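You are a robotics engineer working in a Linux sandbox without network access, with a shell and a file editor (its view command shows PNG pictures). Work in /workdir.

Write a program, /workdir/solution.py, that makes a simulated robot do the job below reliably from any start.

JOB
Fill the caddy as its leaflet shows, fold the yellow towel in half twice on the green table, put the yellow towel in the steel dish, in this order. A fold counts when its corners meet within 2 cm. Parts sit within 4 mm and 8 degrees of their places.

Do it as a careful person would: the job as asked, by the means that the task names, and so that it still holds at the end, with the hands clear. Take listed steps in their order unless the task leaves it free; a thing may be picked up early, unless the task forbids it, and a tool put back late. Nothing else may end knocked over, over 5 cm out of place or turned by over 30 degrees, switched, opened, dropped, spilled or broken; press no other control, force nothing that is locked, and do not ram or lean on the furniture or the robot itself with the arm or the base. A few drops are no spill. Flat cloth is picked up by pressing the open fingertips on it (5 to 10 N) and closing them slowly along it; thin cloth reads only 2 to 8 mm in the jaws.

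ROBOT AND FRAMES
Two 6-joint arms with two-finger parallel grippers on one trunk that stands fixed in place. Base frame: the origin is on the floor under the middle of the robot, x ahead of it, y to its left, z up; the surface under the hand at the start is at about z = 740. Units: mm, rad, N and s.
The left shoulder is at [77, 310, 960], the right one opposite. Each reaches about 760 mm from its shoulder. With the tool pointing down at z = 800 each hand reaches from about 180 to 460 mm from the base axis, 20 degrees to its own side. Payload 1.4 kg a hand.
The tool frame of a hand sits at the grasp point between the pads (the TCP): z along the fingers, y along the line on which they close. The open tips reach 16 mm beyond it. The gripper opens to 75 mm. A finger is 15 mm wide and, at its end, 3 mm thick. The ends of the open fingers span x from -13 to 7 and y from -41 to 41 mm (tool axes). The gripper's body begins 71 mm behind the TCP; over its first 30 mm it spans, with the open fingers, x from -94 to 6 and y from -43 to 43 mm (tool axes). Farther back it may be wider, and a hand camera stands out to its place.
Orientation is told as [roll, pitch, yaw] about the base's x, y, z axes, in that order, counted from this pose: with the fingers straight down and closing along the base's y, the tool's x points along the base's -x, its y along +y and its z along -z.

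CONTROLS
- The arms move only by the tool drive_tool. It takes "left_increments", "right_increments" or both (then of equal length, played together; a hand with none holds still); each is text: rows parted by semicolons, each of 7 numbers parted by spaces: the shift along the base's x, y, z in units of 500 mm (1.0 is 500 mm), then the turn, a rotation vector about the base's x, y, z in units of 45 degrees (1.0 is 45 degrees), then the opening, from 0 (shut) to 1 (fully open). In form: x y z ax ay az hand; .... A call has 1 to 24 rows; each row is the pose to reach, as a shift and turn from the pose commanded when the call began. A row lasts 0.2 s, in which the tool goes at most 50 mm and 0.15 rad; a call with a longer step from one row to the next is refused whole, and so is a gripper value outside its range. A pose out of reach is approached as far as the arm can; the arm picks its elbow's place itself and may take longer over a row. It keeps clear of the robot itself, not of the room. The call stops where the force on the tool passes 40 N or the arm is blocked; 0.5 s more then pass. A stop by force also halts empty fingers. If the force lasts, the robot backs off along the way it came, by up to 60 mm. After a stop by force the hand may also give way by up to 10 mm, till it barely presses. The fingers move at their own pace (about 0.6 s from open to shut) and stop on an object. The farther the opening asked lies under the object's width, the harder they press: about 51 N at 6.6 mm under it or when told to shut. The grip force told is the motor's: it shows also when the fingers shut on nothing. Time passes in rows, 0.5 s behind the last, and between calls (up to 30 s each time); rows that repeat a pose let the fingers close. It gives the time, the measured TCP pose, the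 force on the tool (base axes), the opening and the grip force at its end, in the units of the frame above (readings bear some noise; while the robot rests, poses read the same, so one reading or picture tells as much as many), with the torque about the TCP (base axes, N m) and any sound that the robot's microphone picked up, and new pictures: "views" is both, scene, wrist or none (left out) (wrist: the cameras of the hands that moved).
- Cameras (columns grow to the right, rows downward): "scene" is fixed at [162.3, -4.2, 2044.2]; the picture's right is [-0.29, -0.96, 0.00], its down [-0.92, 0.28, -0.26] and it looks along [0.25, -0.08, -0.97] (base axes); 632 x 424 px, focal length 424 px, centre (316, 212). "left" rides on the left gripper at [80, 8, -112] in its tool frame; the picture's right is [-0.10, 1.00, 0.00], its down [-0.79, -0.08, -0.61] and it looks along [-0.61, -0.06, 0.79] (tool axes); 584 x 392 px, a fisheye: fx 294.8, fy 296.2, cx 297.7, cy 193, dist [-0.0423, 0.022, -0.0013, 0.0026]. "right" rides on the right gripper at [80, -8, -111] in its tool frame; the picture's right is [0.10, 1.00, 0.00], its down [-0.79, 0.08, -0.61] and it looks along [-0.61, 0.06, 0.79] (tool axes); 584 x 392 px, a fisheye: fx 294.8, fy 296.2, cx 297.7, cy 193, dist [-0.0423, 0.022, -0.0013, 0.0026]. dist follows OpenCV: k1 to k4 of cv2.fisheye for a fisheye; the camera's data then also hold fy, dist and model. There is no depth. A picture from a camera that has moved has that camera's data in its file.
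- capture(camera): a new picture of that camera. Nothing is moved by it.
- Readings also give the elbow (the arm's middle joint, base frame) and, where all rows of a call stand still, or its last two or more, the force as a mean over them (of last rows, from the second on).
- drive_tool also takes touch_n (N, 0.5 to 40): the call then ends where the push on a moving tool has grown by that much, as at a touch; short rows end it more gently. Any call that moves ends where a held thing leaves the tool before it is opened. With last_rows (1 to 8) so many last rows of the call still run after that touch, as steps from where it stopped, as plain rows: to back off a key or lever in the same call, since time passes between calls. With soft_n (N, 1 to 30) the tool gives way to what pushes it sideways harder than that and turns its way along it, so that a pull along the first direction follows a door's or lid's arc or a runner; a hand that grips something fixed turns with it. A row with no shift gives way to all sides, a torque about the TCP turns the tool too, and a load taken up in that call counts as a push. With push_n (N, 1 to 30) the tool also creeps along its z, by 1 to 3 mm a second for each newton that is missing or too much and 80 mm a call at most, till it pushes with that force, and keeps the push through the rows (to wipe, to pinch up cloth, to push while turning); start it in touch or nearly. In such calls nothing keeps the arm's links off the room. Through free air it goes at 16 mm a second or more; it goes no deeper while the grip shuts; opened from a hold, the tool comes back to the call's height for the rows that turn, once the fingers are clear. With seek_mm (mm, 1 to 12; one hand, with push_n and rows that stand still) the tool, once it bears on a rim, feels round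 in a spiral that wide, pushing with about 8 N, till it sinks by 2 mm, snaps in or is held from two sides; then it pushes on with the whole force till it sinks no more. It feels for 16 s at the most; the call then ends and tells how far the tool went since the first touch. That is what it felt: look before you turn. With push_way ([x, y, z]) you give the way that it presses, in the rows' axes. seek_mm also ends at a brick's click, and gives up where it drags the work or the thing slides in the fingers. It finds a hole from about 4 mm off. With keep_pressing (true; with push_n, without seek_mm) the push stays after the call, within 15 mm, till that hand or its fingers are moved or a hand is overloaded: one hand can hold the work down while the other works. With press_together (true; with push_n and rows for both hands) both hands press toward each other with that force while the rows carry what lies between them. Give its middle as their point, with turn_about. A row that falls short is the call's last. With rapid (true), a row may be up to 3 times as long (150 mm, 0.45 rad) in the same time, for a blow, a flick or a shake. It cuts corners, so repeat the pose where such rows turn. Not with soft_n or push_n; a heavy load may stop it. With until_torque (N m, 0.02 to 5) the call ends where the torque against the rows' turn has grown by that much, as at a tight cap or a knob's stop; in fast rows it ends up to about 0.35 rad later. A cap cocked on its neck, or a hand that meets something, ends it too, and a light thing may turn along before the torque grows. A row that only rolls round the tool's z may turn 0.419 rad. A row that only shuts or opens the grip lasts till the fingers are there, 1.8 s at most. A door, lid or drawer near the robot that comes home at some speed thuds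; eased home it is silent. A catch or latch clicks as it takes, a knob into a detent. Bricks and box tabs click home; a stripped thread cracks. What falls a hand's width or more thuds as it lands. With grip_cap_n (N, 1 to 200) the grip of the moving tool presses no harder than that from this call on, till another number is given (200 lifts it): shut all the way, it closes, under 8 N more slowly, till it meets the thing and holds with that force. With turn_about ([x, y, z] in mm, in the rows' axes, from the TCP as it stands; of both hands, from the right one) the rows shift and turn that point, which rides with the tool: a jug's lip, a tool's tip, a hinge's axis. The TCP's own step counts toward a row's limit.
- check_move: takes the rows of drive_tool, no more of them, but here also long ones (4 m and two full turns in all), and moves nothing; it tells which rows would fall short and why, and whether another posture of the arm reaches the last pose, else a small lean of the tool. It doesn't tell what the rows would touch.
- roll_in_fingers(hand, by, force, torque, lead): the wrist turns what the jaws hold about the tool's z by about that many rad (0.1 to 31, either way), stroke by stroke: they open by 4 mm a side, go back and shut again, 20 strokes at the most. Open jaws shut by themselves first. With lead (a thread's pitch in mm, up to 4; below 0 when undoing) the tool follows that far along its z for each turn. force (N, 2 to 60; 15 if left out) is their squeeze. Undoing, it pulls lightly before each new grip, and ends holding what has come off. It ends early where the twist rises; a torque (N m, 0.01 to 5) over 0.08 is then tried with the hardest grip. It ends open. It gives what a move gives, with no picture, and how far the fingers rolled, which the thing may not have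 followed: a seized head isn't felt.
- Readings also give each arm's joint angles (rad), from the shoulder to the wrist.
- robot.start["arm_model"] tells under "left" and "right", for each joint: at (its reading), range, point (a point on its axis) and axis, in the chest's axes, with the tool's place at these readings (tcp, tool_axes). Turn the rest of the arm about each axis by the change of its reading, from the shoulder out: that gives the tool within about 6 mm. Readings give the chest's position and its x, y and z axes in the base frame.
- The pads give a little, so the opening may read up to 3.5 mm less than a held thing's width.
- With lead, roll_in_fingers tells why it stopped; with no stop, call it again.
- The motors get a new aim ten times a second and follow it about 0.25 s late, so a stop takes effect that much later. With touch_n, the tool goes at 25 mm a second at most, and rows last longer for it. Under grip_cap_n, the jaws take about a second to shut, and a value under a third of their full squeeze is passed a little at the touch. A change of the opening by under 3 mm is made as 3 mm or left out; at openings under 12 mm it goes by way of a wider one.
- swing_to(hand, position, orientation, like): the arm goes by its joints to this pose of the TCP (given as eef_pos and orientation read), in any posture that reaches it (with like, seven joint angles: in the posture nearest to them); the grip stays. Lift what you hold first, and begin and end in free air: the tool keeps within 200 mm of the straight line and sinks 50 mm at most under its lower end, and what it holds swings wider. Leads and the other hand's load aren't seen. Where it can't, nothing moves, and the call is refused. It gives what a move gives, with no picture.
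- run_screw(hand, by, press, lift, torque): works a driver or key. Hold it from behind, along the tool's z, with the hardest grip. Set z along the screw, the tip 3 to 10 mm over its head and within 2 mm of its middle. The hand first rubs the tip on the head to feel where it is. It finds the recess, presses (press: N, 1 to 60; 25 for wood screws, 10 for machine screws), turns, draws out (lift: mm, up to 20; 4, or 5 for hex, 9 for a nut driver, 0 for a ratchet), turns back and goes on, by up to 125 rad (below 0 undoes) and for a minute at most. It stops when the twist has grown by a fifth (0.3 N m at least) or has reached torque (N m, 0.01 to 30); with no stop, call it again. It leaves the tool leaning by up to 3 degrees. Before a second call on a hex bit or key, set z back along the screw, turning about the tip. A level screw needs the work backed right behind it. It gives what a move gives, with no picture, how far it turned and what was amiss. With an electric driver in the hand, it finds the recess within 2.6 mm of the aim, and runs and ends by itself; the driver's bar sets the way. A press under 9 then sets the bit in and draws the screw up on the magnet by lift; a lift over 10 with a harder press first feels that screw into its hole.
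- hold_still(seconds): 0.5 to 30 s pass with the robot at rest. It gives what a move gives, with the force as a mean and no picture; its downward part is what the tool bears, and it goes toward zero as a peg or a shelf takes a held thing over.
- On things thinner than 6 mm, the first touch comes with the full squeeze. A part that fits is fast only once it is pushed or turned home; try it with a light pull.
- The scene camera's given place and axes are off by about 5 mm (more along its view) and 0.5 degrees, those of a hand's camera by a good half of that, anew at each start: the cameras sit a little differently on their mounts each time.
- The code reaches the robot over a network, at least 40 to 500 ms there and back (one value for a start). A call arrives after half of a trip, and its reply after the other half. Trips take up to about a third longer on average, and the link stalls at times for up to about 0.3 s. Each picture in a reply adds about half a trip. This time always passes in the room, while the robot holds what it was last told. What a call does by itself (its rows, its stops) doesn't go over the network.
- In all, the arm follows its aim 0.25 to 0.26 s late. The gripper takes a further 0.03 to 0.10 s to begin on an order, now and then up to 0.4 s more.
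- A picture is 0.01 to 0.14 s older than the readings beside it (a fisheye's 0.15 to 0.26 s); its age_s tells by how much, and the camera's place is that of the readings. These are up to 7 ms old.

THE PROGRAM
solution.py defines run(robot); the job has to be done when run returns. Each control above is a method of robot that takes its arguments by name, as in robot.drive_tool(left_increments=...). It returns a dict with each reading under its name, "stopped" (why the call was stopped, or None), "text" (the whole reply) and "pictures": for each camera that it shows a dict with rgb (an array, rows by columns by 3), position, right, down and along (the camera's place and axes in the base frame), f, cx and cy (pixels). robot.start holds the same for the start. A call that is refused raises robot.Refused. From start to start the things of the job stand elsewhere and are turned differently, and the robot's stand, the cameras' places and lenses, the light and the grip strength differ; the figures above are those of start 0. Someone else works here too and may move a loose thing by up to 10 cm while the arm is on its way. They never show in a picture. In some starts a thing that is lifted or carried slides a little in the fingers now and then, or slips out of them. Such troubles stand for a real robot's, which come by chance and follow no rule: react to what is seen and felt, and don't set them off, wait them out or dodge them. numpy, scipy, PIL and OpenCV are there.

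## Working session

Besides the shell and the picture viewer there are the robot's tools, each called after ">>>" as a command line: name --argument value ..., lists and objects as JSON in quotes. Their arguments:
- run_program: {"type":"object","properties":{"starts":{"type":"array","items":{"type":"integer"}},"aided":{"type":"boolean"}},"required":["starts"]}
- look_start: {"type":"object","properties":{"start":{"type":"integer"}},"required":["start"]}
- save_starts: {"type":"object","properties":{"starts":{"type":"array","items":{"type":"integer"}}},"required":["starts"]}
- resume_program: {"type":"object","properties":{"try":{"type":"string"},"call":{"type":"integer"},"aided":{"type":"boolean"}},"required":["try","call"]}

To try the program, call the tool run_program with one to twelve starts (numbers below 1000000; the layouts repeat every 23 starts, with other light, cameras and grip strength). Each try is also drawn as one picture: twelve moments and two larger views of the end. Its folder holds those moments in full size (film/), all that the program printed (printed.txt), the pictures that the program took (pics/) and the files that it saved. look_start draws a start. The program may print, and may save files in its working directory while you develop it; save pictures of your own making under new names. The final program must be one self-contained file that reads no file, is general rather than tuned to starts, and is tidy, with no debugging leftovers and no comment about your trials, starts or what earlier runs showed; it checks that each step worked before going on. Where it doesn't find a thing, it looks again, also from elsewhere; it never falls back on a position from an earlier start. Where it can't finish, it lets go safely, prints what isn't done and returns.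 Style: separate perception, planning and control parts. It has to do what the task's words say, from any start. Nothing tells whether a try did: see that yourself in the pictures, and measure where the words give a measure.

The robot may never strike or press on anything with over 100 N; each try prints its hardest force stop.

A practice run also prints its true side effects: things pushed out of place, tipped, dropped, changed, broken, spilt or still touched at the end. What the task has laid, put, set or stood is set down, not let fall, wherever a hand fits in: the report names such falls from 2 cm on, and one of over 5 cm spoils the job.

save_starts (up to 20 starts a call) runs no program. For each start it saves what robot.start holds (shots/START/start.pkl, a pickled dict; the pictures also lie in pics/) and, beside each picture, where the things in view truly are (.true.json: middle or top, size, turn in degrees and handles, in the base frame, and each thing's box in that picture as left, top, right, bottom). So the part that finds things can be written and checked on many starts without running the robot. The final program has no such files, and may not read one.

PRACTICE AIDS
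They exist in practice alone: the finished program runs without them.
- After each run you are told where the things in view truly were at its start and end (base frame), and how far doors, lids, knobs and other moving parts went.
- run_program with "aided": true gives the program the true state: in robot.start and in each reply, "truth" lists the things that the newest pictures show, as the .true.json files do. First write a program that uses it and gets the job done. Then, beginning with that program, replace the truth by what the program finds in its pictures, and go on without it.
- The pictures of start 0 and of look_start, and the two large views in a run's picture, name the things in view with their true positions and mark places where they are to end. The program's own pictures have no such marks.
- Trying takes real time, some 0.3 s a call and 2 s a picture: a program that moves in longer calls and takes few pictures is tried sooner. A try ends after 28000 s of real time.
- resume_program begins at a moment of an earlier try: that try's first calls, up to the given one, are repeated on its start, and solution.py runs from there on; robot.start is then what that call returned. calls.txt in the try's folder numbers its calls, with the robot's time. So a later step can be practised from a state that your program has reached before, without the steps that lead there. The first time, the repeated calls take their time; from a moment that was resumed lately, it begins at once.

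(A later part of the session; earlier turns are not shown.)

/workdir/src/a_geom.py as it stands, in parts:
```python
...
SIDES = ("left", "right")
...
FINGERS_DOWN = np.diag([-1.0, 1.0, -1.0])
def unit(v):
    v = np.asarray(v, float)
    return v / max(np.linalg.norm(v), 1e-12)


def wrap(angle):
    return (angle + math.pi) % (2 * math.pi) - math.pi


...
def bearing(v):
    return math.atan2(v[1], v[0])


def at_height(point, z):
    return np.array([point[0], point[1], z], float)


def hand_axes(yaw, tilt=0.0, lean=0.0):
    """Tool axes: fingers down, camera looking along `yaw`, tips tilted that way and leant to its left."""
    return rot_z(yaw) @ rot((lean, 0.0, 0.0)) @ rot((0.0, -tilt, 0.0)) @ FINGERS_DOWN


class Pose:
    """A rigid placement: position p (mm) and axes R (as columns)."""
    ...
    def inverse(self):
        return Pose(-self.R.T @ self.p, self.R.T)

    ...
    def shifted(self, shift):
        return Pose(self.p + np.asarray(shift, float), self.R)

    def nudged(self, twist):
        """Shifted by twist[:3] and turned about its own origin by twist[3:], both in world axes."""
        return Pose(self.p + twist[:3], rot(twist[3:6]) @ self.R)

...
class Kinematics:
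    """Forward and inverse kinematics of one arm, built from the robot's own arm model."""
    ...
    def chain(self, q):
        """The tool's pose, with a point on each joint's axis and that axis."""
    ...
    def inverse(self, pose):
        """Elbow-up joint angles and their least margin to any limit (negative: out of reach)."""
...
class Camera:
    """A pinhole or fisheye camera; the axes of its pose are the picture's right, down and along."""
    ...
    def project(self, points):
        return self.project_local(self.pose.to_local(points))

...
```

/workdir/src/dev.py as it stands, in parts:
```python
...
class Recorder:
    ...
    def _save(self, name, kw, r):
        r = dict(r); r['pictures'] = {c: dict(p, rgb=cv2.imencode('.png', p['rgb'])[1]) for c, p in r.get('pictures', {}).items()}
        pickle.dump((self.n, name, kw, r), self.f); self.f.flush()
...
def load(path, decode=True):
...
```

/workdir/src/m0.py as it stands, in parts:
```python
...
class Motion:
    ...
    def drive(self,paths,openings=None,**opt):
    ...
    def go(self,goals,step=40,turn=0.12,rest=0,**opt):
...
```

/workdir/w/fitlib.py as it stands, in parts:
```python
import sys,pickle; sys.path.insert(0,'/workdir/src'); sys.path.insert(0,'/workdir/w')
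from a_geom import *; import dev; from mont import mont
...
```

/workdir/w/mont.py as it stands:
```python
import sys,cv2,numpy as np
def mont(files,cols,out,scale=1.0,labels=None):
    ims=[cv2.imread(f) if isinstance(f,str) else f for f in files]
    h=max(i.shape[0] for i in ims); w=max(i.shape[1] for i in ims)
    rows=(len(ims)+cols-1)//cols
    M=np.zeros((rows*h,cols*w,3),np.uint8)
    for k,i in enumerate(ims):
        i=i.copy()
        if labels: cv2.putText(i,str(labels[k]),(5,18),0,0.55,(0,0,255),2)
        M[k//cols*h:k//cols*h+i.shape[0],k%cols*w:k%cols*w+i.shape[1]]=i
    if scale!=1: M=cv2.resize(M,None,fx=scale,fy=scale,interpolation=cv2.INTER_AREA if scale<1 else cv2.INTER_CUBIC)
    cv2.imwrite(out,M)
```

```bash
cd /workdir
cat > w/t6.py <<'E'
from fitlib import *
import json
ims=[]
for s in range(23):
    st=pickle.load(open(f'shots/{s}/start.pkl','rb'))
    T={t['name']:t for c in['scene','right'] for t in json.load(open(f'shots/{s}/pics/000_{c}.true.json'))['things']}
    t=T['yellow towel']; c=np.array(t['centre']); oc=np.array(t['own_corners'])
    u,v=np.meshgrid(np.arange(180,-180,-1.2),np.arange(180,-180,-1.2)); P=np.stack([c[0]+v,c[1]+u,0*u+750],-1)
    best=None
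    for ss in (s,s+23):
      if ss>39: continue
      st=pickle.load(open(f'shots/{ss}/start.pkl','rb'))
      for cam in ['right','scene']:
        p=st['pictures'][cam]; px=Camera(p).project(P).astype(np.float32); o=cv2.remap(p['rgb'],px[...,0],px[...,1],cv2.INTER_CUBIC)
        h=cv2.cvtColor(o,cv2.COLOR_RGB2HSV); n=((h[...,0]>20)&(h[...,0]<35)&(h[...,1]>120)).sum()*(1 if cam=='right' else 0.7*(p['along'][2]<-.7))
        if best is None or n>best[0]: best=(n,o)
    o=best[1][...,::-1].copy()
    for k,q in enumerate(oc):
        pt=(int((180-(q[1]-c[1]))/1.2),int((180-(q[0]-c[0]))/1.2)); cv2.circle(o,pt,4,(0,0,255),1); cv2.putText(o,f'{k}:{q[2]-740:.0f}',pt,0,.4,(255,255,255),1)
    ims.append(o)
mont(ims,6,'w/a.png',labels=list(range(23)))
E
python3 w/t6.py
```

```text
(no output)
```

View /workdir/w/a.png

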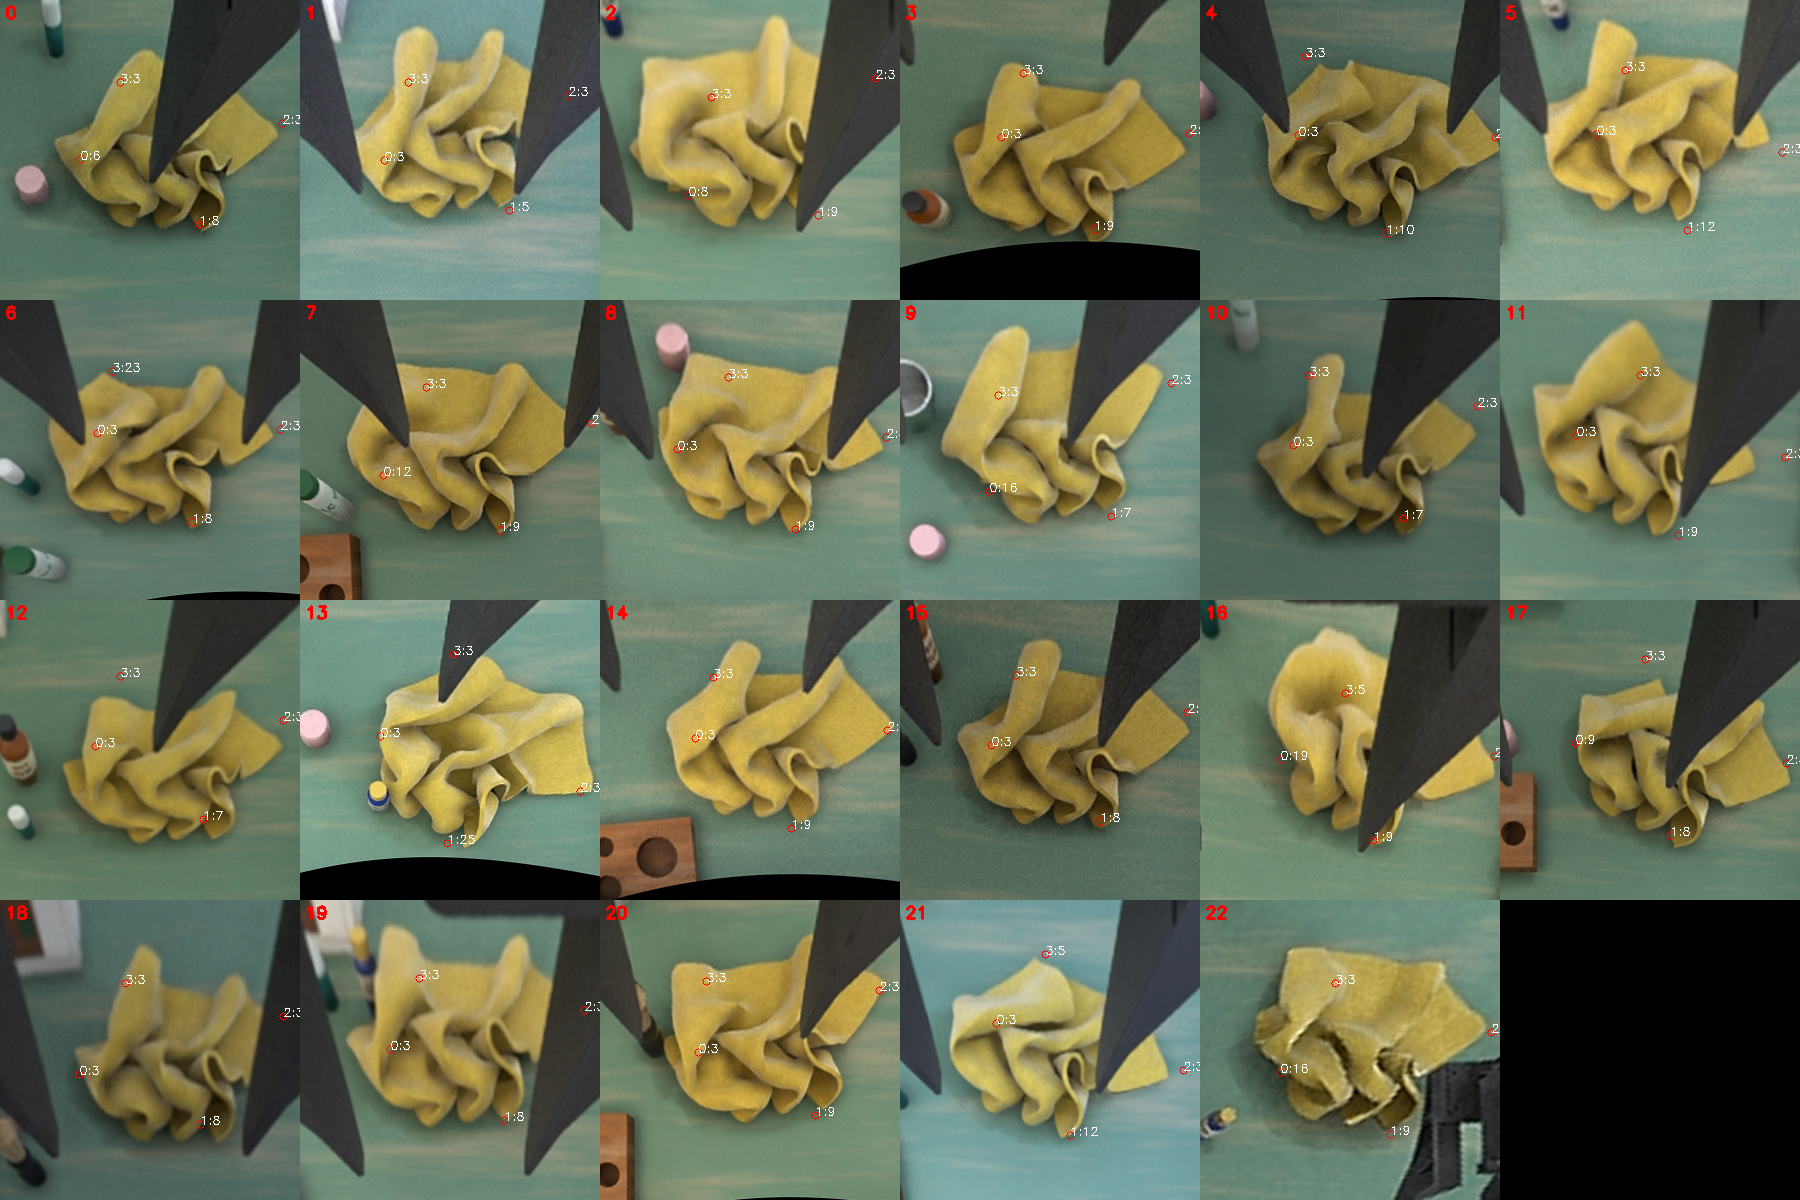

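```bash
cd /workdir; cat > solution.py <<'E'
import sys; sys.path.insert(0,'/workdir/src')
from m0 import *
import dev, time
LOG=open('dbg.txt','w')
def say(*a):
    print(*[np.round(x,1) if isinstance(x,np.ndarray) else x for x in a],file=LOG,flush=True)
def run(robot):
    robot=dev.Recorder(robot); M=Motion(robot); t0=time.time()
    def rep(tag,s='right'):
        A=M.arms[s]; say(tag,'t',robot.last.get('t'),'real %.0f'%(time.time()-t0),'p',A.pose.p,'aim',A.aim.p,'F',A.force,'w',A.width,robot.last.get('stopped'))
    def tw(tag):
        t=robot.truth['yellow towel']; c=np.array(t['own_corners']); say(tag,c.astype(int).tolist(),t['lies_open'],'d',np.linalg.norm(c-np.roll(c,1,0),axis=1),np.linalg.norm(c[0]-c[2])); return c
    c=tw('start'); mid=np.array(robot.truth['yellow towel']['centre'])
    var={476:0,428:1,436:2,442:3}[int(mid[0])]
    A=M.arms['right']; d=unit(at_height(mid-c[2],0))
    M.go({'left':Pose([300,230,960],hand_axes(-1.0,0.6))})
    inset,yawoff,op=[(25,0,40),(25,1,30),(12,0,45),(35,0,50)][var]
    p=c[2]+d*inset; yaw=wrap(bearing(d)-math.pi/2) if not yawoff else bearing(d)
    R=hand_axes(yaw,0.15)
    M.go({'right':[Pose(at_height(p,900),R),Pose(at_height(p,775),R)]},openings={'right':op/75},rest=2,views='wrist'); rep('above')
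    M.go({'right':Pose(at_height(p,735),R)},step=5,touch_n=4,views='wrist'); rep('touch')
    M.drive({'right':[A.aim]*3},push_n=7); rep('push')
    n=8
    M.drive({'right':[A.aim]*n},openings={'right':list(np.linspace(op/75,0,n+1)[1:])},push_n=7,views='wrist'); rep('closed')
    A.aim=A.pose
    M.go({'right':A.aim.shifted([0,0,50])},step=15,views='wrist'); rep('lift'); tw('lift')
    P=Pose([mid[0],mid[1]-60,1200],hand_axes(0.3,0.9))
    M.go({'right':[Pose([mid[0]-30,mid[1]-100,950],hand_axes(0.3,0.4)),P]},step=30,rest=4); rep('hang')
    M.drive({s:[M.arms[s].aim] for s in SIDES},views='both'); tw('hang')
    M.go({'right':[Pose([mid[0]+130,mid[1]-60,1150],hand_axes(0.3,1.1)),Pose([mid[0]-200,mid[1]-60,790],hand_axes(0.3,0.2))]},step=25,rest=1,views='both'); rep('laid'); tw('laid')
    M.drive({'right':[A.aim]*2},openings={'right':0.6})
    M.go({'right':Pose([mid[0]-150,mid[1]-60,980],hand_axes(0.3,0.1))},openings={'right':1},rest=1,views='both'); tw('end')
E
```

```text
(no output)
```

>>> run_program --starts '[2,10,15,4]' --aided true

```text
start 2: the program ran to its end; ended at 28 s after 12 calls; force stops 0; side effects: none; picture: runs/005_start2/film.png
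truly, at the start (base frame, mm): wooden caddy middle [283.0, 381.0, 752.0], turned -86.0 degrees; lather bowl middle [460.0, 121.0, 761.0], turned 58.0 degrees; lather brush middle [609.0, 392.0, 785.0], turned 142.0 degrees; wax stick middle [381.0, 330.0, 768.0], turned -40.0 degrees; aftershave flask middle [372.0, 179.0, 785.0], turned 4.0 degrees; talc shaker middle [450.0, 227.0, 777.0], turned -47.0 degrees; beard oil middle [610.0, 101.0, 772.0], turned -171.0 degrees; soap cake middle [438.0, 490.0, 753.0], turned 62.0 degrees; bowl lid middle [594.0, 517.0, 753.0], turned -39.0 degrees; yellow towel middle [476.0, -36.0, 758.0], its own corners [[421.0, 38.0, 748.0], [397.0, -118.0, 749.0], [562.0, -187.0, 743.0], [539.0, 10.0, 743.0]], 36% lying open; green table top [560.0, 0.0, 740.0], turned -90.0 degrees; steel dish top [395.0, -385.0, 744.0], turned -90.0 degrees; steel dish middle [395.0, -385.0, 755.0], turned -90.0 degrees
truly, at the end (base frame, mm): wooden caddy middle [283.0, 381.0, 752.0], turned -86.0 degrees; lather bowl middle [460.0, 121.0, 761.0], turned 58.0 degrees; lather brush middle [609.0, 392.0, 785.0], turned 142.0 degrees; wax stick middle [381.0, 330.0, 768.0], turned -40.0 degrees; aftershave flask middle [372.0, 179.0, 785.0], turned 4.0 degrees; talc shaker middle [450.0, 227.0, 777.0], turned -47.0 degrees; beard oil middle [610.0, 101.0, 772.0], turned -171.0 degrees; soap cake middle [438.0, 490.0, 753.0], turned 62.0 degrees; bowl lid middle [594.0, 517.0, 753.0], turned -39.0 degrees; yellow towel middle [476.0, -36.0, 758.0], its own corners [[421.0, 38.0, 748.0], [397.0, -118.0, 749.0], [562.0, -187.0, 743.0], [539.0, 10.0, 743.0]], 36% lying open; green table top [560.0, 0.0, 740.0], turned -90.0 degrees; steel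 dish top [395.0, -385.0, 744.0], turned -90.0 degrees; steel dish middle [395.0, -385.0, 755.0], turned -90.0 degrees
STOP None ['right hand out of reach, approached as far as the arm can: row 8 (row 8: joint 4 at its end (1 is at the shoulder); short by 22.0 mm and 0.035 rad)']
STOP stopped in row 3 (right hand): the force on the tool changed by as much as was asked; the commanded pose now lies on the row's line, as far along as the tool got []
STOP None ["right hand out of reach, approached as far as the arm can: row 2 (row 2: the arm can't take that pose from this posture; short by 13.0 mm and 0.0 rad)"]

start 10: the program ran to its end; ended at 38 s after 13 calls; force stops 0; side effects: none; picture: runs/005_start10/film.png
truly, at the start (base frame, mm): wooden caddy middle [291.0, 224.0, 752.0], turned -85.0 degrees; lather bowl middle [460.0, 87.0, 761.0], turned -161.0 degrees; lather brush middle [404.0, 346.0, 785.0], turned -88.0 degrees; wax stick middle [606.0, 84.0, 768.0], turned -162.0 degrees; aftershave flask middle [470.0, 257.0, 785.0], turned -74.0 degrees; talc shaker middle [584.0, -2.0, 777.0], turned 36.0 degrees; beard oil middle [478.0, 198.0, 772.0], turned -159.0 degrees; soap cake middle [550.0, 84.0, 753.0], turned -155.0 degrees; bowl lid middle [506.0, 389.0, 753.0], turned -138.0 degrees; yellow towel middle [428.0, -141.0, 760.0], its own corners [[433.0, -73.0, 743.0], [346.0, -205.0, 747.0], [480.0, -294.0, 743.0], [517.0, -92.0, 743.0]], 31% lying open; green table top [560.0, -100.0, 740.0], turned -90.0 degrees; steel dish top [395.0, -485.0, 744.0], turned -90.0 degrees
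truly, at the end (base frame, mm): wooden caddy middle [291.0, 224.0, 752.0], turned -85.0 degrees; lather bowl middle [460.0, 87.0, 761.0], turned -161.0 degrees; lather brush middle [404.0, 346.0, 785.0], turned -88.0 degrees; wax stick middle [606.0, 84.0, 768.0], turned -162.0 degrees; aftershave flask middle [470.0, 257.0, 785.0], turned -74.0 degrees; talc shaker middle [584.0, -2.0, 777.0], turned 36.0 degrees; beard oil middle [478.0, 198.0, 772.0], turned -159.0 degrees; soap cake middle [550.0, 84.0, 753.0], turned -155.0 degrees; bowl lid middle [506.0, 389.0, 753.0], turned -138.0 degrees; yellow towel middle [448.0, -197.0, 752.0], its own corners [[504.0, -143.0, 743.0], [383.0, -196.0, 743.0], [208.0, -192.0, 765.0], [490.0, -239.0, 743.0]], 41% lying open; green table top [560.0, -100.0, 740.0], turned -90.0 degrees; steel dish top [395.0, -485.0, 744.0], turned -90.0 degrees; steel dish middle [395.0, -485.0, 755.0], turned -90.0 degrees
STOP stopped in row 7 (right hand): the force on the tool changed by as much as was asked; the commanded pose now lies on the row's line, as far along as the tool got []
STOP None ["right hand out of reach, approached as far as the arm can: row 2 (row 2: the arm would meet the robot's body; short by 14.0 mm and 0.017 rad)"]

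start 15: the program ran to its end; ended at 38 s after 12 calls; force stops 0; side effects: none; picture: runs/005_start15/film.png
truly, at the start (base frame, mm): wooden caddy middle [374.0, 253.0, 752.0], turned -79.0 degrees; lather bowl middle [343.0, 448.0, 761.0], turned 41.0 degrees; lather brush middle [421.0, 66.0, 785.0], turned 125.0 degrees; wax stick middle [521.0, 258.0, 768.0], turned 171.0 degrees; aftershave flask middle [526.0, 46.0, 785.0], turned -23.0 degrees; talc shaker middle [635.0, 168.0, 777.0], turned -42.0 degrees; beard oil middle [583.0, 418.0, 772.0], turned -24.0 degrees; soap cake middle [613.0, 253.0, 753.0], turned 76.0 degrees; bowl lid middle [503.0, 383.0, 753.0], turned 168.0 degrees; yellow towel middle [436.0, -116.0, 759.0], its own corners [[441.0, -46.0, 743.0], [350.0, -176.0, 748.0], [481.0, -281.0, 743.0], [525.0, -76.0, 743.0]], 34% lying open; green table top [560.0, -100.0, 740.0], turned -90.0 degrees; steel dish top [395.0, -485.0, 744.0], turned -90.0 degrees
truly, at the end (base frame, mm): wooden caddy middle [374.0, 253.0, 752.0], turned -79.0 degrees; lather bowl middle [343.0, 448.0, 761.0], turned 41.0 degrees; lather brush middle [421.0, 66.0, 785.0], turned 125.0 degrees; wax stick middle [521.0, 258.0, 768.0], turned 171.0 degrees; aftershave flask middle [526.0, 46.0, 785.0], turned -23.0 degrees; talc shaker middle [635.0, 168.0, 777.0], turned -42.0 degrees; beard oil middle [583.0, 418.0, 772.0], turned -24.0 degrees; soap cake middle [613.0, 253.0, 753.0], turned 76.0 degrees; bowl lid middle [503.0, 383.0, 753.0], turned 168.0 degrees; yellow towel middle [437.0, -118.0, 759.0], its own corners [[441.0, -46.0, 743.0], [349.0, -175.0, 748.0], [481.0, -285.0, 743.0], [525.0, -76.0, 743.0]],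 35% lying open; green table top [560.0, -100.0, 740.0], turned -90.0 degrees; steel dish top [395.0, -485.0, 744.0], turned -90.0 degrees; steel dish middle [395.0, -485.0, 755.0], turned -90.0 degrees
STOP stopped in row 5 (right hand): the force on the tool changed by as much as was asked; the commanded pose now lies on the row's line, as far along as the tool got []
STOP None ["right hand out of reach, approached as far as the arm can: row 2 (row 2: the arm would meet the robot's body; short by 9.0 mm and 0.017 rad)"]

start 4: the program ran to its end; ended at 33 s after 12 calls; force stops 0; side effects: none; picture: runs/005_start4/film.png
truly, at the start (base frame, mm): wooden caddy middle [289.0, 181.0, 752.0], turned -91.0 degrees; lather bowl middle [410.0, 307.0, 761.0], turned -115.0 degrees; lather brush middle [526.0, 107.0, 785.0], turned 22.0 degrees; wax stick middle [445.0, 104.0, 768.0], turned 107.0 degrees; aftershave flask middle [545.0, 190.0, 785.0], turned 84.0 degrees; talc shaker middle [587.0, -22.0, 777.0], turned 131.0 degrees; beard oil middle [567.0, 29.0, 772.0], turned -10.0 degrees; soap cake middle [494.0, 38.0, 753.0], turned -125.0 degrees; bowl lid middle [576.0, 341.0, 753.0], turned 130.0 degrees; yellow towel middle [442.0, -159.0, 757.0], its own corners [[459.0, -97.0, 743.0], [342.0, -203.0, 750.0], [457.0, -333.0, 743.0], [554.0, -105.0, 743.0]], 38% lying open; green table top [560.0, -150.0, 740.0], turned -90.0 degrees; steel dish top [395.0, -535.0, 744.0], turned -90.0 degrees; steel dish middle [395.0, -535.0, 755.0], turned -90.0 degrees
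truly, at the end (base frame, mm): wooden caddy middle [289.0, 181.0, 752.0], turned -91.0 degrees; lather bowl middle [410.0, 307.0, 761.0], turned -115.0 degrees; lather brush middle [526.0, 107.0, 785.0], turned 22.0 degrees; wax stick middle [445.0, 104.0, 768.0], turned 107.0 degrees; aftershave flask middle [545.0, 190.0, 785.0], turned 84.0 degrees; talc shaker middle [587.0, -22.0, 777.0], turned 131.0 degrees; beard oil middle [567.0, 29.0, 772.0], turned -10.0 degrees; soap cake middle [494.0, 38.0, 753.0], turned -125.0 degrees; bowl lid middle [576.0, 341.0, 753.0], turned 130.0 degrees; yellow towel middle [442.0, -160.0, 756.0], its own corners [[459.0, -97.0, 743.0], [342.0, -203.0, 750.0], [463.0, -337.0, 743.0], [554.0, -105.0, 743.0]], 38% lying open; green table top [560.0, -150.0, 740.0], turned -90.0 degrees; steel dish top [395.0, -535.0, 744.0], turned -90.0 degrees; steel dish middle [395.0, -535.0, 755.0], turned -90.0 degrees
STOP stopped in row 2 (right hand): the force on the tool changed by as much as was asked; the commanded pose now lies on the row's line, as far along as the tool got []
```

```bash
cd /workdir; cat > w/pics.py <<'E'
import sys,glob; sys.path.insert(0,'/workdir/src'); sys.path.insert(0,'/workdir/w')
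import dev,cv2; from mont import mont
# usage: pics.py run[,run..] from to [cols] [scale] [cams]
runs=sys.argv[1].split(','); a,b=int(sys.argv[2]),int(sys.argv[3]); cols=int(sys.argv[4]) if len(sys.argv)>4 else 4; sc=float(sys.argv[5]) if len(sys.argv)>5 else .75
cams=sys.argv[6] if len(sys.argv)>6 else 'slr'
ims=[];lab=[]
for run in runs:
  for n,name,kw,r in dev.load(f'/workdir/runs/{run}/log.pkl',False):
    if a<=n<=b:
        for c,p in r['pictures'].items():
            if c[0] in cams: ims.append(cv2.imdecode(p['rgb'],1)[...,::-1].copy()); lab.append(f'{run[-7:]} {n}{c[0]}')
mont(ims,cols,'/workdir/w/a.png',scale=sc,labels=lab); print(len(ims))
E
for r in runs/005*; do echo $r; cat $r/dbg.txt; done; python3 w/pics.py 005_start2 1 99 4 0.75
```

```text
runs/005_start10
start [[433, -73, 743], [346, -205, 747], [480, -294, 743], [517, -92, 743]] 0.31 d [ 86.1 158.1 160.9 205.4] 225.94247055390008
above t 8.0 real 7 p [ 473.  -269.3  777.4] aim [ 472.  -270.3  775. ] F [1.8 0.1 0.5] w 29.8 None
touch t 10.4 real 11 p [ 472.9 -269.6  761.1] aim [ 472.9 -269.6  761.1] F [ 0.1  0.  -0.3] w 29.8 stopped in row 7 (right hand): the force on the tool changed by as much as was asked; the commanded pose now lies on the row's line, as far along as the tool got
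push t 12.1 real 14 p [ 473.2 -268.9  758.5] aim [ 472.9 -269.6  761.1] F [-0.3 -0.1  3.9] w 29.8 None
closed t 15.9 real 22 p [ 482.4 -268.1  756.7] aim [ 472.9 -269.6  761.1] F [-1.1  0.1  8. ] w 3.8 None
lift t 17.8 real 27 p [ 470.7 -268.8  785.1] aim [ 482.4 -268.1  806.7] F [-0.2 -0.3 -0.3] w 3.7 None
lift [[433, -73, 743], [346, -205, 747], [474, -293, 776], [517, -92, 743]] 0.3 d [ 86.1 158.1 158.  208.2] 226.20786900547913
hang t 25.2 real 45 p [ 415.3 -199.6 1177.2] aim [ 428. -201. 1200.] F [-0.5 -0.8  0.6] w 3.5 None
hang [[499, -152, 743], [444, -153, 947], [403, -201, 1162], [365, -186, 839]] 0.12 d [168.3 211.3 224.1 325.6] 432.6407285496824
laid t 33.7 real 66 p [ 228.2 -199.4  782.2] aim [ 228.2 -199.4  782.2] F [ 1.6  0.2 -0.2] w 3.5 None
laid [[504, -143, 743], [383, -196, 743], [214, -203, 775], [490, -239, 743]] 0.41 d [ 97.  132.1 172.1 280.2] 297.8657415682441
end [[504, -143, 743], [383, -196, 743], [208, -192, 765], [490, -239, 743]] 0.41 d [ 97.  132.1 176.4 286.7] 300.8338411814735
runs/005_start15
start [[441, -46, 743], [350, -176, 748], [481, -281, 743], [525, -76, 743]] 0.34 d [ 89.2 158.8 168.  209.7] 238.37994882120435
above t 6.4 real 5 p [ 479.4 -268.8  778.5] aim [ 477.8 -269.4  775. ] F [ 0.5 -1.   0.8] w 45.0 None
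touch t 8.5 real 8 p [ 478.8 -269.   762.9] aim [ 478.8 -269.   762.9] F [-0.4  0.7  1.2] w 45.0 stopped in row 5 (right hand): the force on the tool changed by as much as was asked; the commanded pose now lies on the row's line, as far along as the tool got
push t 10.2 real 11 p [ 479.  -268.6  760.3] aim [ 478.8 -269.   762.9] F [-1.8 -0.3  2.9] w 45.0 None
closed t 17.7 real 23 p [ 480.8 -266.1  758.3] aim [ 478.8 -269.   762.9] F [-3.3  0.2  9.2] w 0.0 None
lift t 19.5 real 28 p [ 479.1 -266.4  785.5] aim [ 480.8 -266.1  808.3] F [ 0.9  0.8 -1.1] w 0.0 None
lift [[441, -46, 743], [349, -175, 748], [481, -285, 743], [525, -76, 743]] 0.35 d [ 89.2 158.5 171.9 213.6] 242.32416305436814
hang t 24.4 real 31 p [ 436.9 -178.5 1179.5] aim [ 436. -176. 1200.] F [-1.  -0.3 -1.3] w 0.0 None
hang [[441, -46, 743], [349, -175, 748], [481, -285, 743], [525, -76, 743]] 0.35 d [ 89.2 158.5 171.9 213.6] 242.32416305436814
laid t 33.0 real 42 p [ 243.4 -180.2  776.4] aim [ 243.4 -180.2  776.4] F [-0.9 -1.6  1.1] w 0.0 None
laid [[441, -46, 743], [349, -175, 748], [481, -285, 743], [525, -76, 743]] 0.35 d [ 89.2 158.5 171.9 213.6] 242.32416305436814
end [[441, -46, 743], [349, -175, 748], [481, -285, 743], [525, -76, 743]] 0.35 d [ 89.2 158.5 171.9 213.6] 242.32416305436814
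runs/005_start2
start [[421, 38, 748], [397, -118, 749], [562, -187, 743], [539, 10, 743]] 0.36 d [121.4 157.8 178.9 198.3] 265.5767309084137
above t 4.9 real 5 p [ 552.8 -149.5  907.3] aim [ 552.8 -149.5  907.3] F [-3.7 -1.1 -0.4] w 40.0 None
touch t 6.3 real 6 p [ 564.8 -146.7  902.3] aim [ 564.8 -146.7  902.3] F [-2.5 -1.3 -0.1] w 40.0 stopped in row 3 (right hand): the force on the tool changed by as much as was asked; the commanded pose now lies on the row's line, as far along as the tool got
push t 7.6 real 7 p [ 564.5 -146.9  896. ] aim [ 564.8 -146.7  902.3] F [-1.3 -0.3 -0.4] w 40.0 None
closed t 10.8 real 10 p [ 572.9 -143.6  862.8] aim [ 564.8 -146.7  902.3] F [-5.8 -1.2 -1.1] w 0.0 None
lift t 12.0 real 12 p [ 566.3 -146.1  863.5] aim [ 566.3 -146.1  863.5] F [ 0.9  0.2 -1. ] w 0.0 None
lift [[421, 38, 748], [397, -118, 749], [562, -187, 743], [539, 10, 743]] 0.36 d [121.4 157.8 178.9 198.3] 265.5767309084137
hang t 16.5 real 14 p [ 482.9  -94.1 1207.6] aim [ 476.  -96. 1200.] F [ 0.4 -0.5  0.6] w 0.0 None
hang [[421, 38, 748], [397, -118, 749], [562, -187, 743], [539, 10, 743]] 0.36 d [121.4 157.8 178.9 198.3] 265.5767309084137
laid t 24.4 real 24 p [282.8 -94.7 803.6] aim [276. -96. 790.] F [-0.2  1.2  0. ] w 0.0 None
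laid [[421, 38, 748], [397, -118, 749], [562, -187, 743], [539, 10, 743]] 0.36 d [121.4 157.8 178.9 198.3] 265.5767309084137
end [[421, 38, 748], [397, -118, 749], [562, -187, 743], [539, 10, 743]] 0.36 d [121.4 157.8 178.9 198.3] 265.5767309084137
runs/005_start4
start [[459, -97, 743], [342, -203, 750], [457, -333, 743], [554, -105, 743]] 0.38 d [ 95.3 158.  173.7 247.8] 236.00847442411893
above t 5.5 real 5 p [ 453.7 -297.6  777.3] aim [ 454.  -298.1  775. ] F [-0.2  0.2  0.3] w 50.0 None
touch t 6.7 real 8 p [ 453.3 -296.6  774.1] aim [ 453.3 -296.6  774.1] F [ 5.  -0.4 -0.5] w 50.0 stopped in row 2 (right hand): the force on the tool changed by as much as was asked; the commanded pose now lies on the row's line, as far along as the tool got
push t 8.1 real 10 p [ 456.  -298.2  769.4] aim [ 453.3 -296.6  774.1] F [-1.8 -1.2  0.7] w 50.0 None
closed t 15.4 real 24 p [ 459.6 -296.6  758.2] aim [ 453.3 -296.6  774.1] F [-2.2  1.   9.2] w 0.0 None
lift t 17.0 real 27 p [ 458.3 -296.4  786.4] aim [ 459.6 -296.6  808.2] F [-1.3  0.2 -1.4] w 0.0 None
lift [[459, -97, 743], [342, -203, 750], [463, -337, 743], [554, -105, 743]] 0.38 d [ 95.3 158.  180.7 249.2] 240.03333101883996
hang t 21.6 real 30 p [ 440.8 -220.5 1180.6] aim [ 442. -219. 1200.] F [ 0.1 -0.2 -0.7] w 0.0 None
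hang [[459, -97, 743], [342, -203, 750], [463, -337, 743], [554, -105, 743]] 0.38 d [ 95.3 158.  180.7 249.2] 240.03333101883996
laid t 29.6 real 41 p [ 243.  -218.4  775.1] aim [ 242. -219.  790.] F [ 1.3 -0.4 -0.5] w 0.0 None
laid [[459, -97, 743], [342, -203, 750], [463, -337, 743], [554, -105, 743]] 0.38 d [ 95.3 158.  180.7 249.2] 240.03333101883996
end [[459, -97, 743], [342, -203, 750], [463, -337, 743], [554, -105, 743]] 0.38 d [ 95.3 158.  180.7 249.2] 240.03333101883996
10
```

View /workdir/w/a.png

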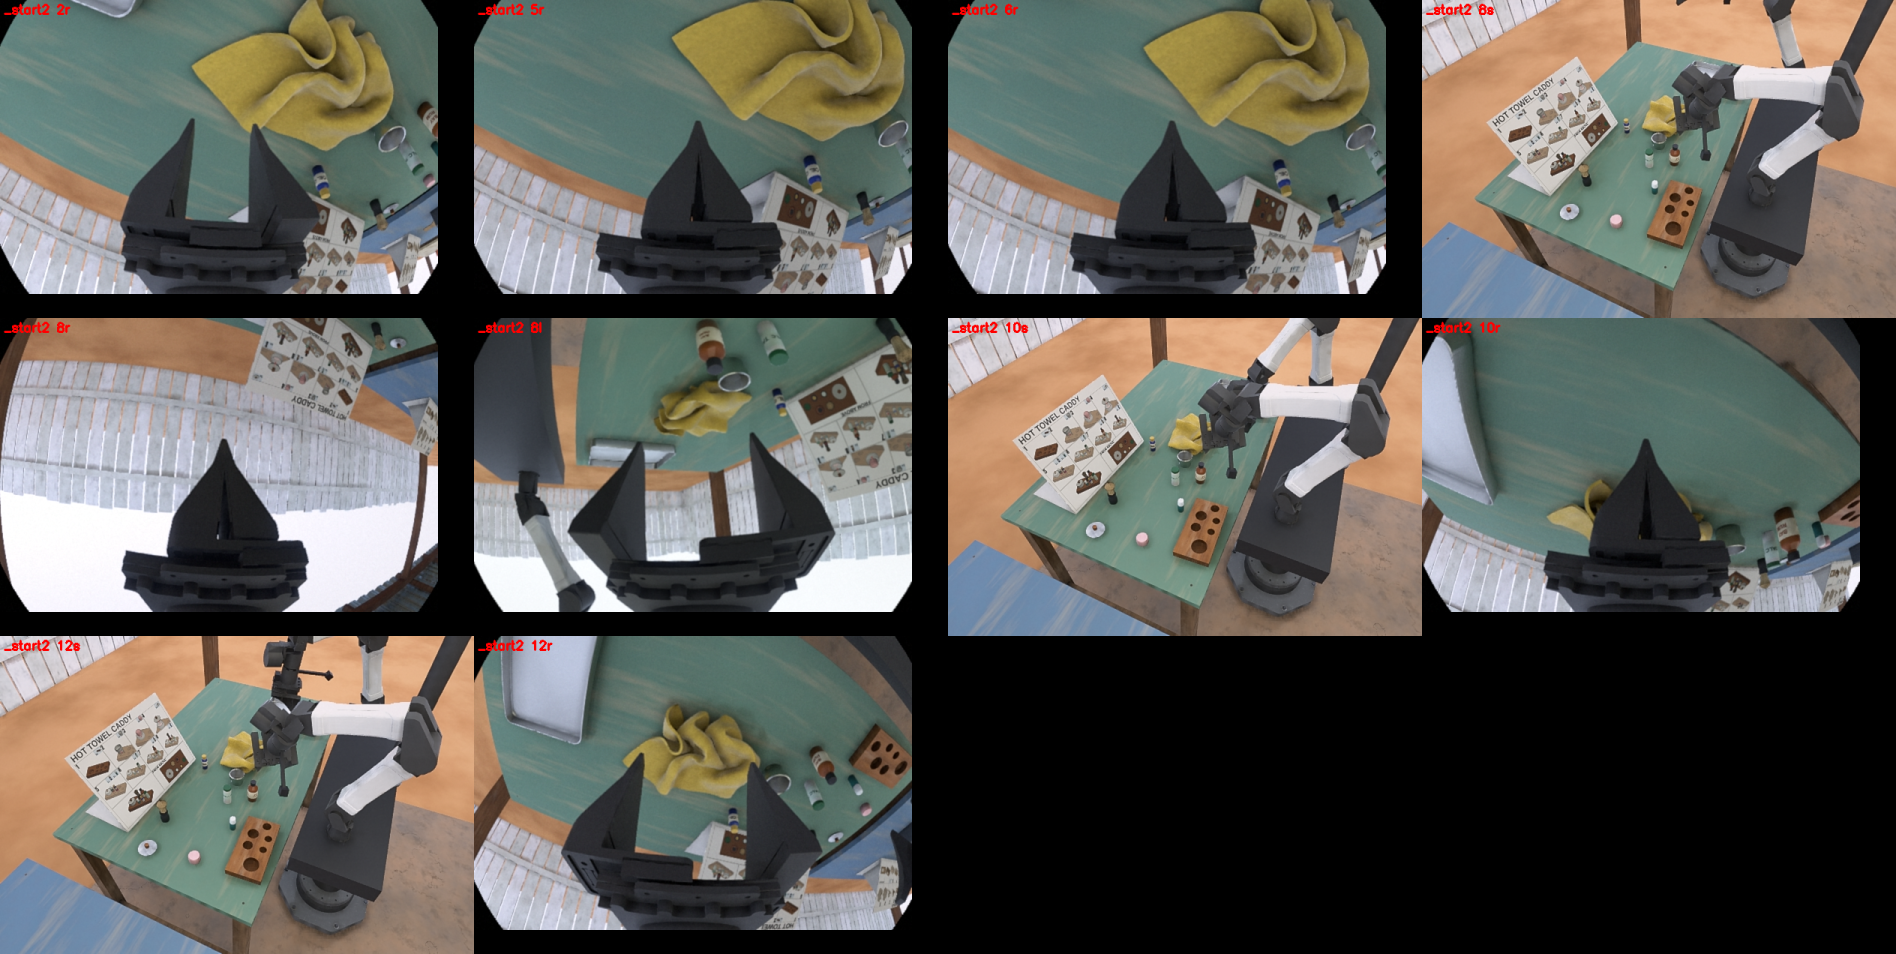

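```bash
cd /workdir; python3 w/pics.py 005_start10 1 99 4 0.75; cp w/a.png w/b.png; python3 w/pics.py 005_start15,005_start4 2 6 4 0.7 r
```

```text
11
8
```

View /workdir/w/b.png

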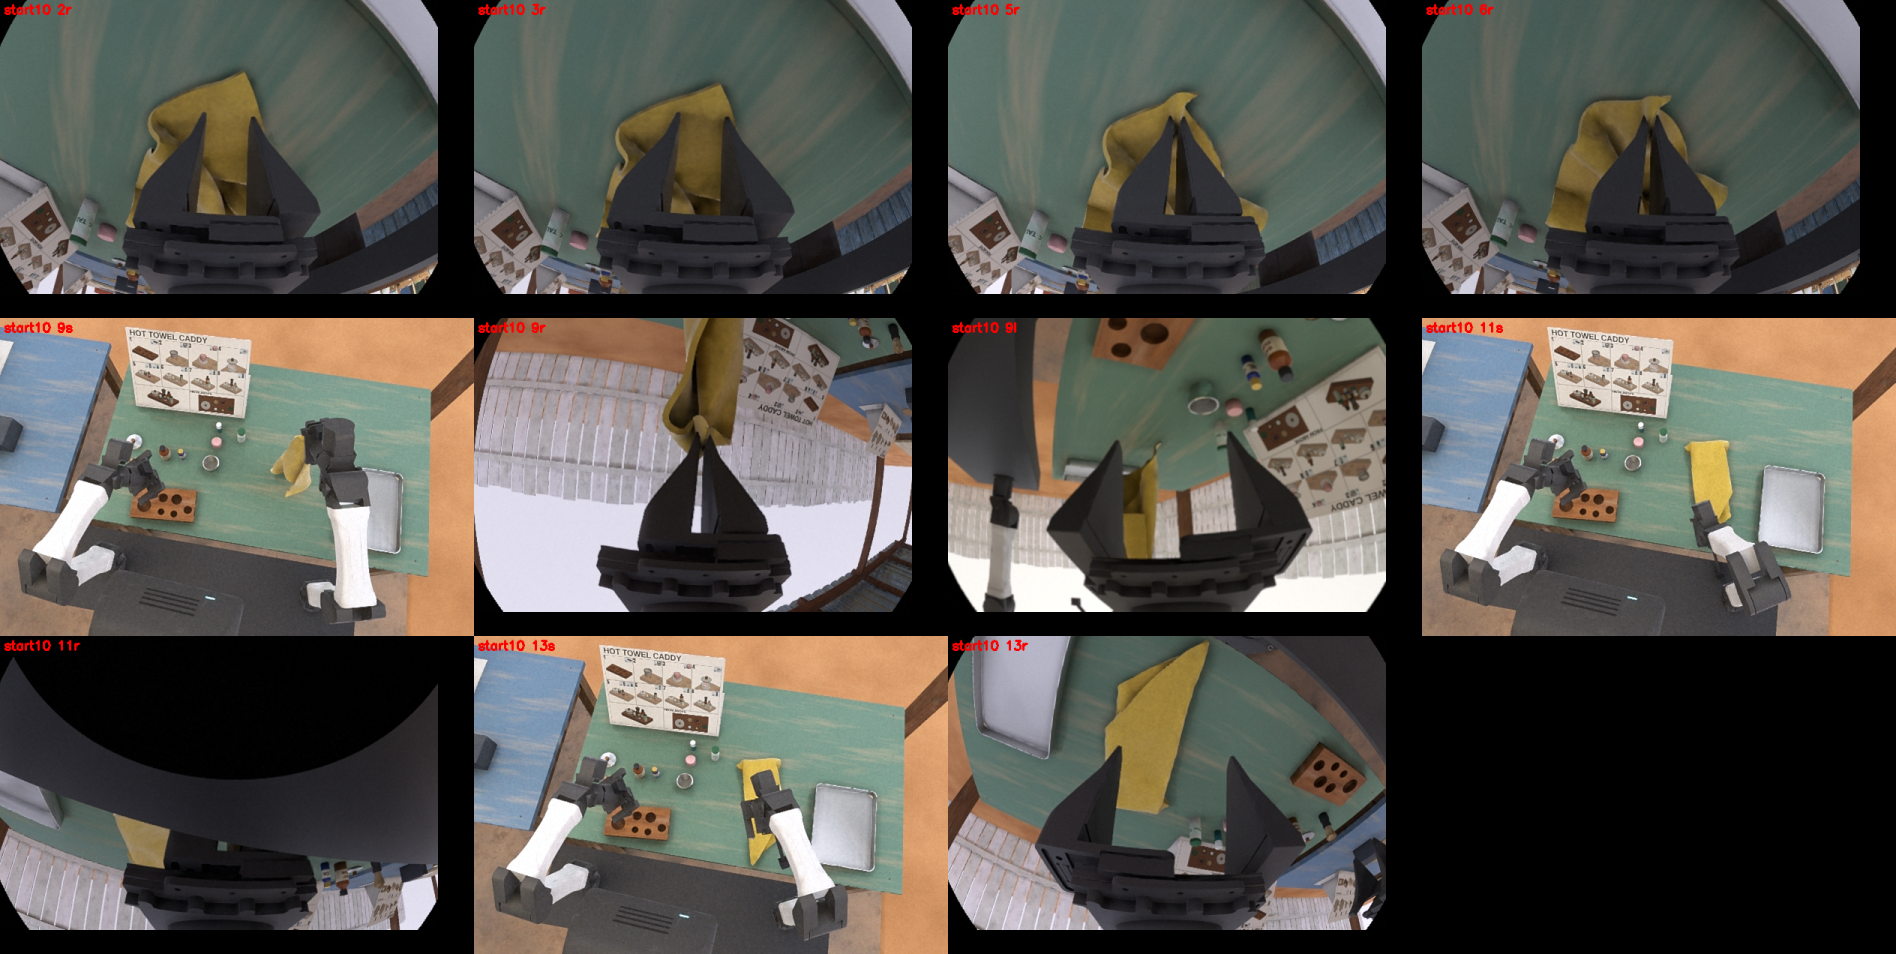

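View /workdir/w/a.png

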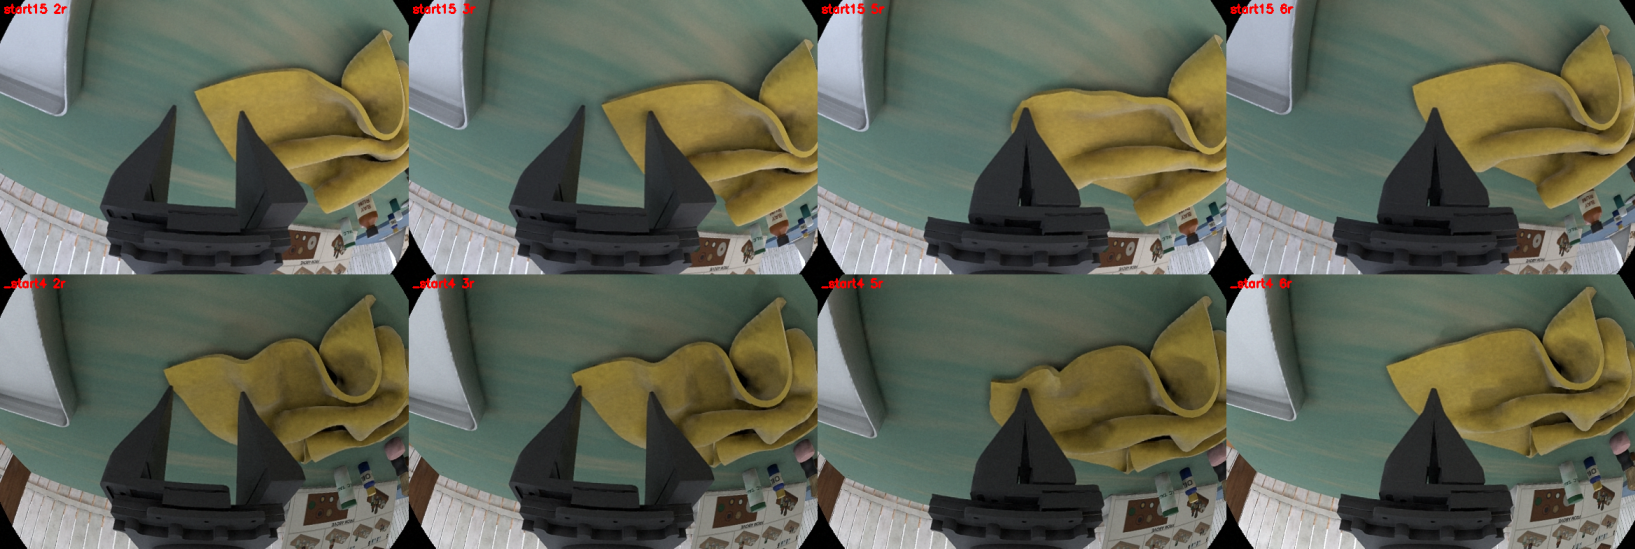

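```bash
cd /workdir; cat > w/t7.py <<'E'
from fitlib import *
L=dev.load('runs/005_start10/log.pkl',False)
for n in (3,4,5): print([l for l in L[n][3]['text'].split('\n') if not l.startswith(('left','chest'))])
X=[];Y=[];D=[]
for run in ['004_start0','004_start3','004_start7']:
    L=dev.load(f'runs/{run}/log.pkl',False); st=L[0][3]
    for s in SIDES:
        K=Kinematics(st['arm_model'][s],np.array(st['chest position']))
        aim=Pose(st[s+'_eef_pos'],Rotation.from_euler('xyz',st[s+'_orientation']).as_matrix()@FINGERS_DOWN); x=[];y=[]
        for n,name,kw,r in L[1:]:
            if s+'_increments' not in kw: continue
            row=np.array(kw[s+'_increments'].split(';')[-1].split(),float); aim=aim.nudged(np.r_[row[:3]*500,row[3:6]*math.pi/4])
            q=np.array(r[s+'_joint angles'])[list(K.MOVING)]; tool,pts,ax=K.chain(q); J=np.vstack([np.cross(ax,tool.p-pts).T/1000,ax.T])
            x.append(K.inverse(aim)[0]-q); y.append(J.T@np.r_[r[s+'_wrist_force'],r[s+'_ft_torque']])
        x=np.array(x);y=np.array(y); X.append(x-x.mean(0));Y.append(y-y.mean(0))
X=np.vstack(X);Y=np.vstack(Y)
for j in range(6): print(j,'sd dq deg %.2f'%np.degrees(X[:,j].std()),'sd tau %.2f'%Y[:,j].std(),'slope %.1f'%((X[:,j]@Y[:,j])/(X[:,j]@X[:,j])),'corr %.2f'%np.corrcoef(X[:,j],Y[:,j])[0,1])
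E
python3 w/t7.py
```

```text
['t: 10.4', 'right_eef_pos: [472.9, -269.6, 761.1]', 'right_orientation: [0.0, -0.148, 1.894]', 'right_wrist_force: [0.1, 0.0, -0.3]', 'right_ft_torque: [0.0, 0.02, 0.02]', 'right_grip_width: 29.8', 'right_finger_force: 0.0', 'right_joint angles: [0.119, 0.773, 0.0, 1.641, 0.759, 1.424, -1.778]', 'right_elbow: [262.9, -275.8, 1148.9]', "right joints allow a turn about the tool's z of: [4.014, -0.175]", "stopped in row 7 (right hand): the force on the tool changed by as much as was asked; the commanded pose now lies on the row's line, as far along as the tool got"]
['t: 12.1', 'right_eef_pos: [473.2, -268.9, 758.5]', 'right_orientation: [-0.007, -0.148, 1.896]', 'right_wrist_force: [-0.3, -0.1, 3.9]', 'right_mean force: [0.0, 0.06, 3.37]', 'right_ft_torque: [-0.03, -0.02, 0.0]', 'right_grip_width: 29.8', 'right_finger_force: 0.0', 'right_joint angles: [0.12, 0.775, 0.0, 1.651, 0.74, 1.424, -1.777]', 'right_elbow: [262.9, -275.8, 1148.9]', "right joints allow a turn about the tool's z of: [4.014, -0.175]"]
['t: 15.9', 'right_eef_pos: [482.4, -268.1, 756.7]', 'right_orientation: [-0.038, -0.127, 1.901]', 'right_wrist_force: [-1.1, 0.1, 8.0]', 'right_mean force: [-1.27, 0.06, 7.62]', 'right_ft_torque: [0.06, -0.02, 0.01]', 'right_grip_width: 3.8', 'right_finger_force: 39.0', 'right_joint angles: [0.124, 0.78, 0.0, 1.649, 0.7, 1.438, -1.773]', 'right_elbow: [264.1, -274.1, 1148.1]', "right joints allow a turn about the tool's z of: [4.014, -0.175]"]
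0 sd dq deg 0.17 sd tau 0.18 slope -16.3 corr -0.27
1 sd dq deg 0.35 sd tau 0.32 slope 10.9 corr 0.21
2 sd dq deg 0.45 sd tau 0.64 slope -22.6 corr -0.28
3 sd dq deg 0.31 sd tau 0.46 slope 8.2 corr 0.10
4 sd dq deg 0.24 sd tau 0.09 slope 0.6 corr 0.03
5 sd dq deg 0.28 sd tau 0.05 slope -4.3 corr -0.38
```

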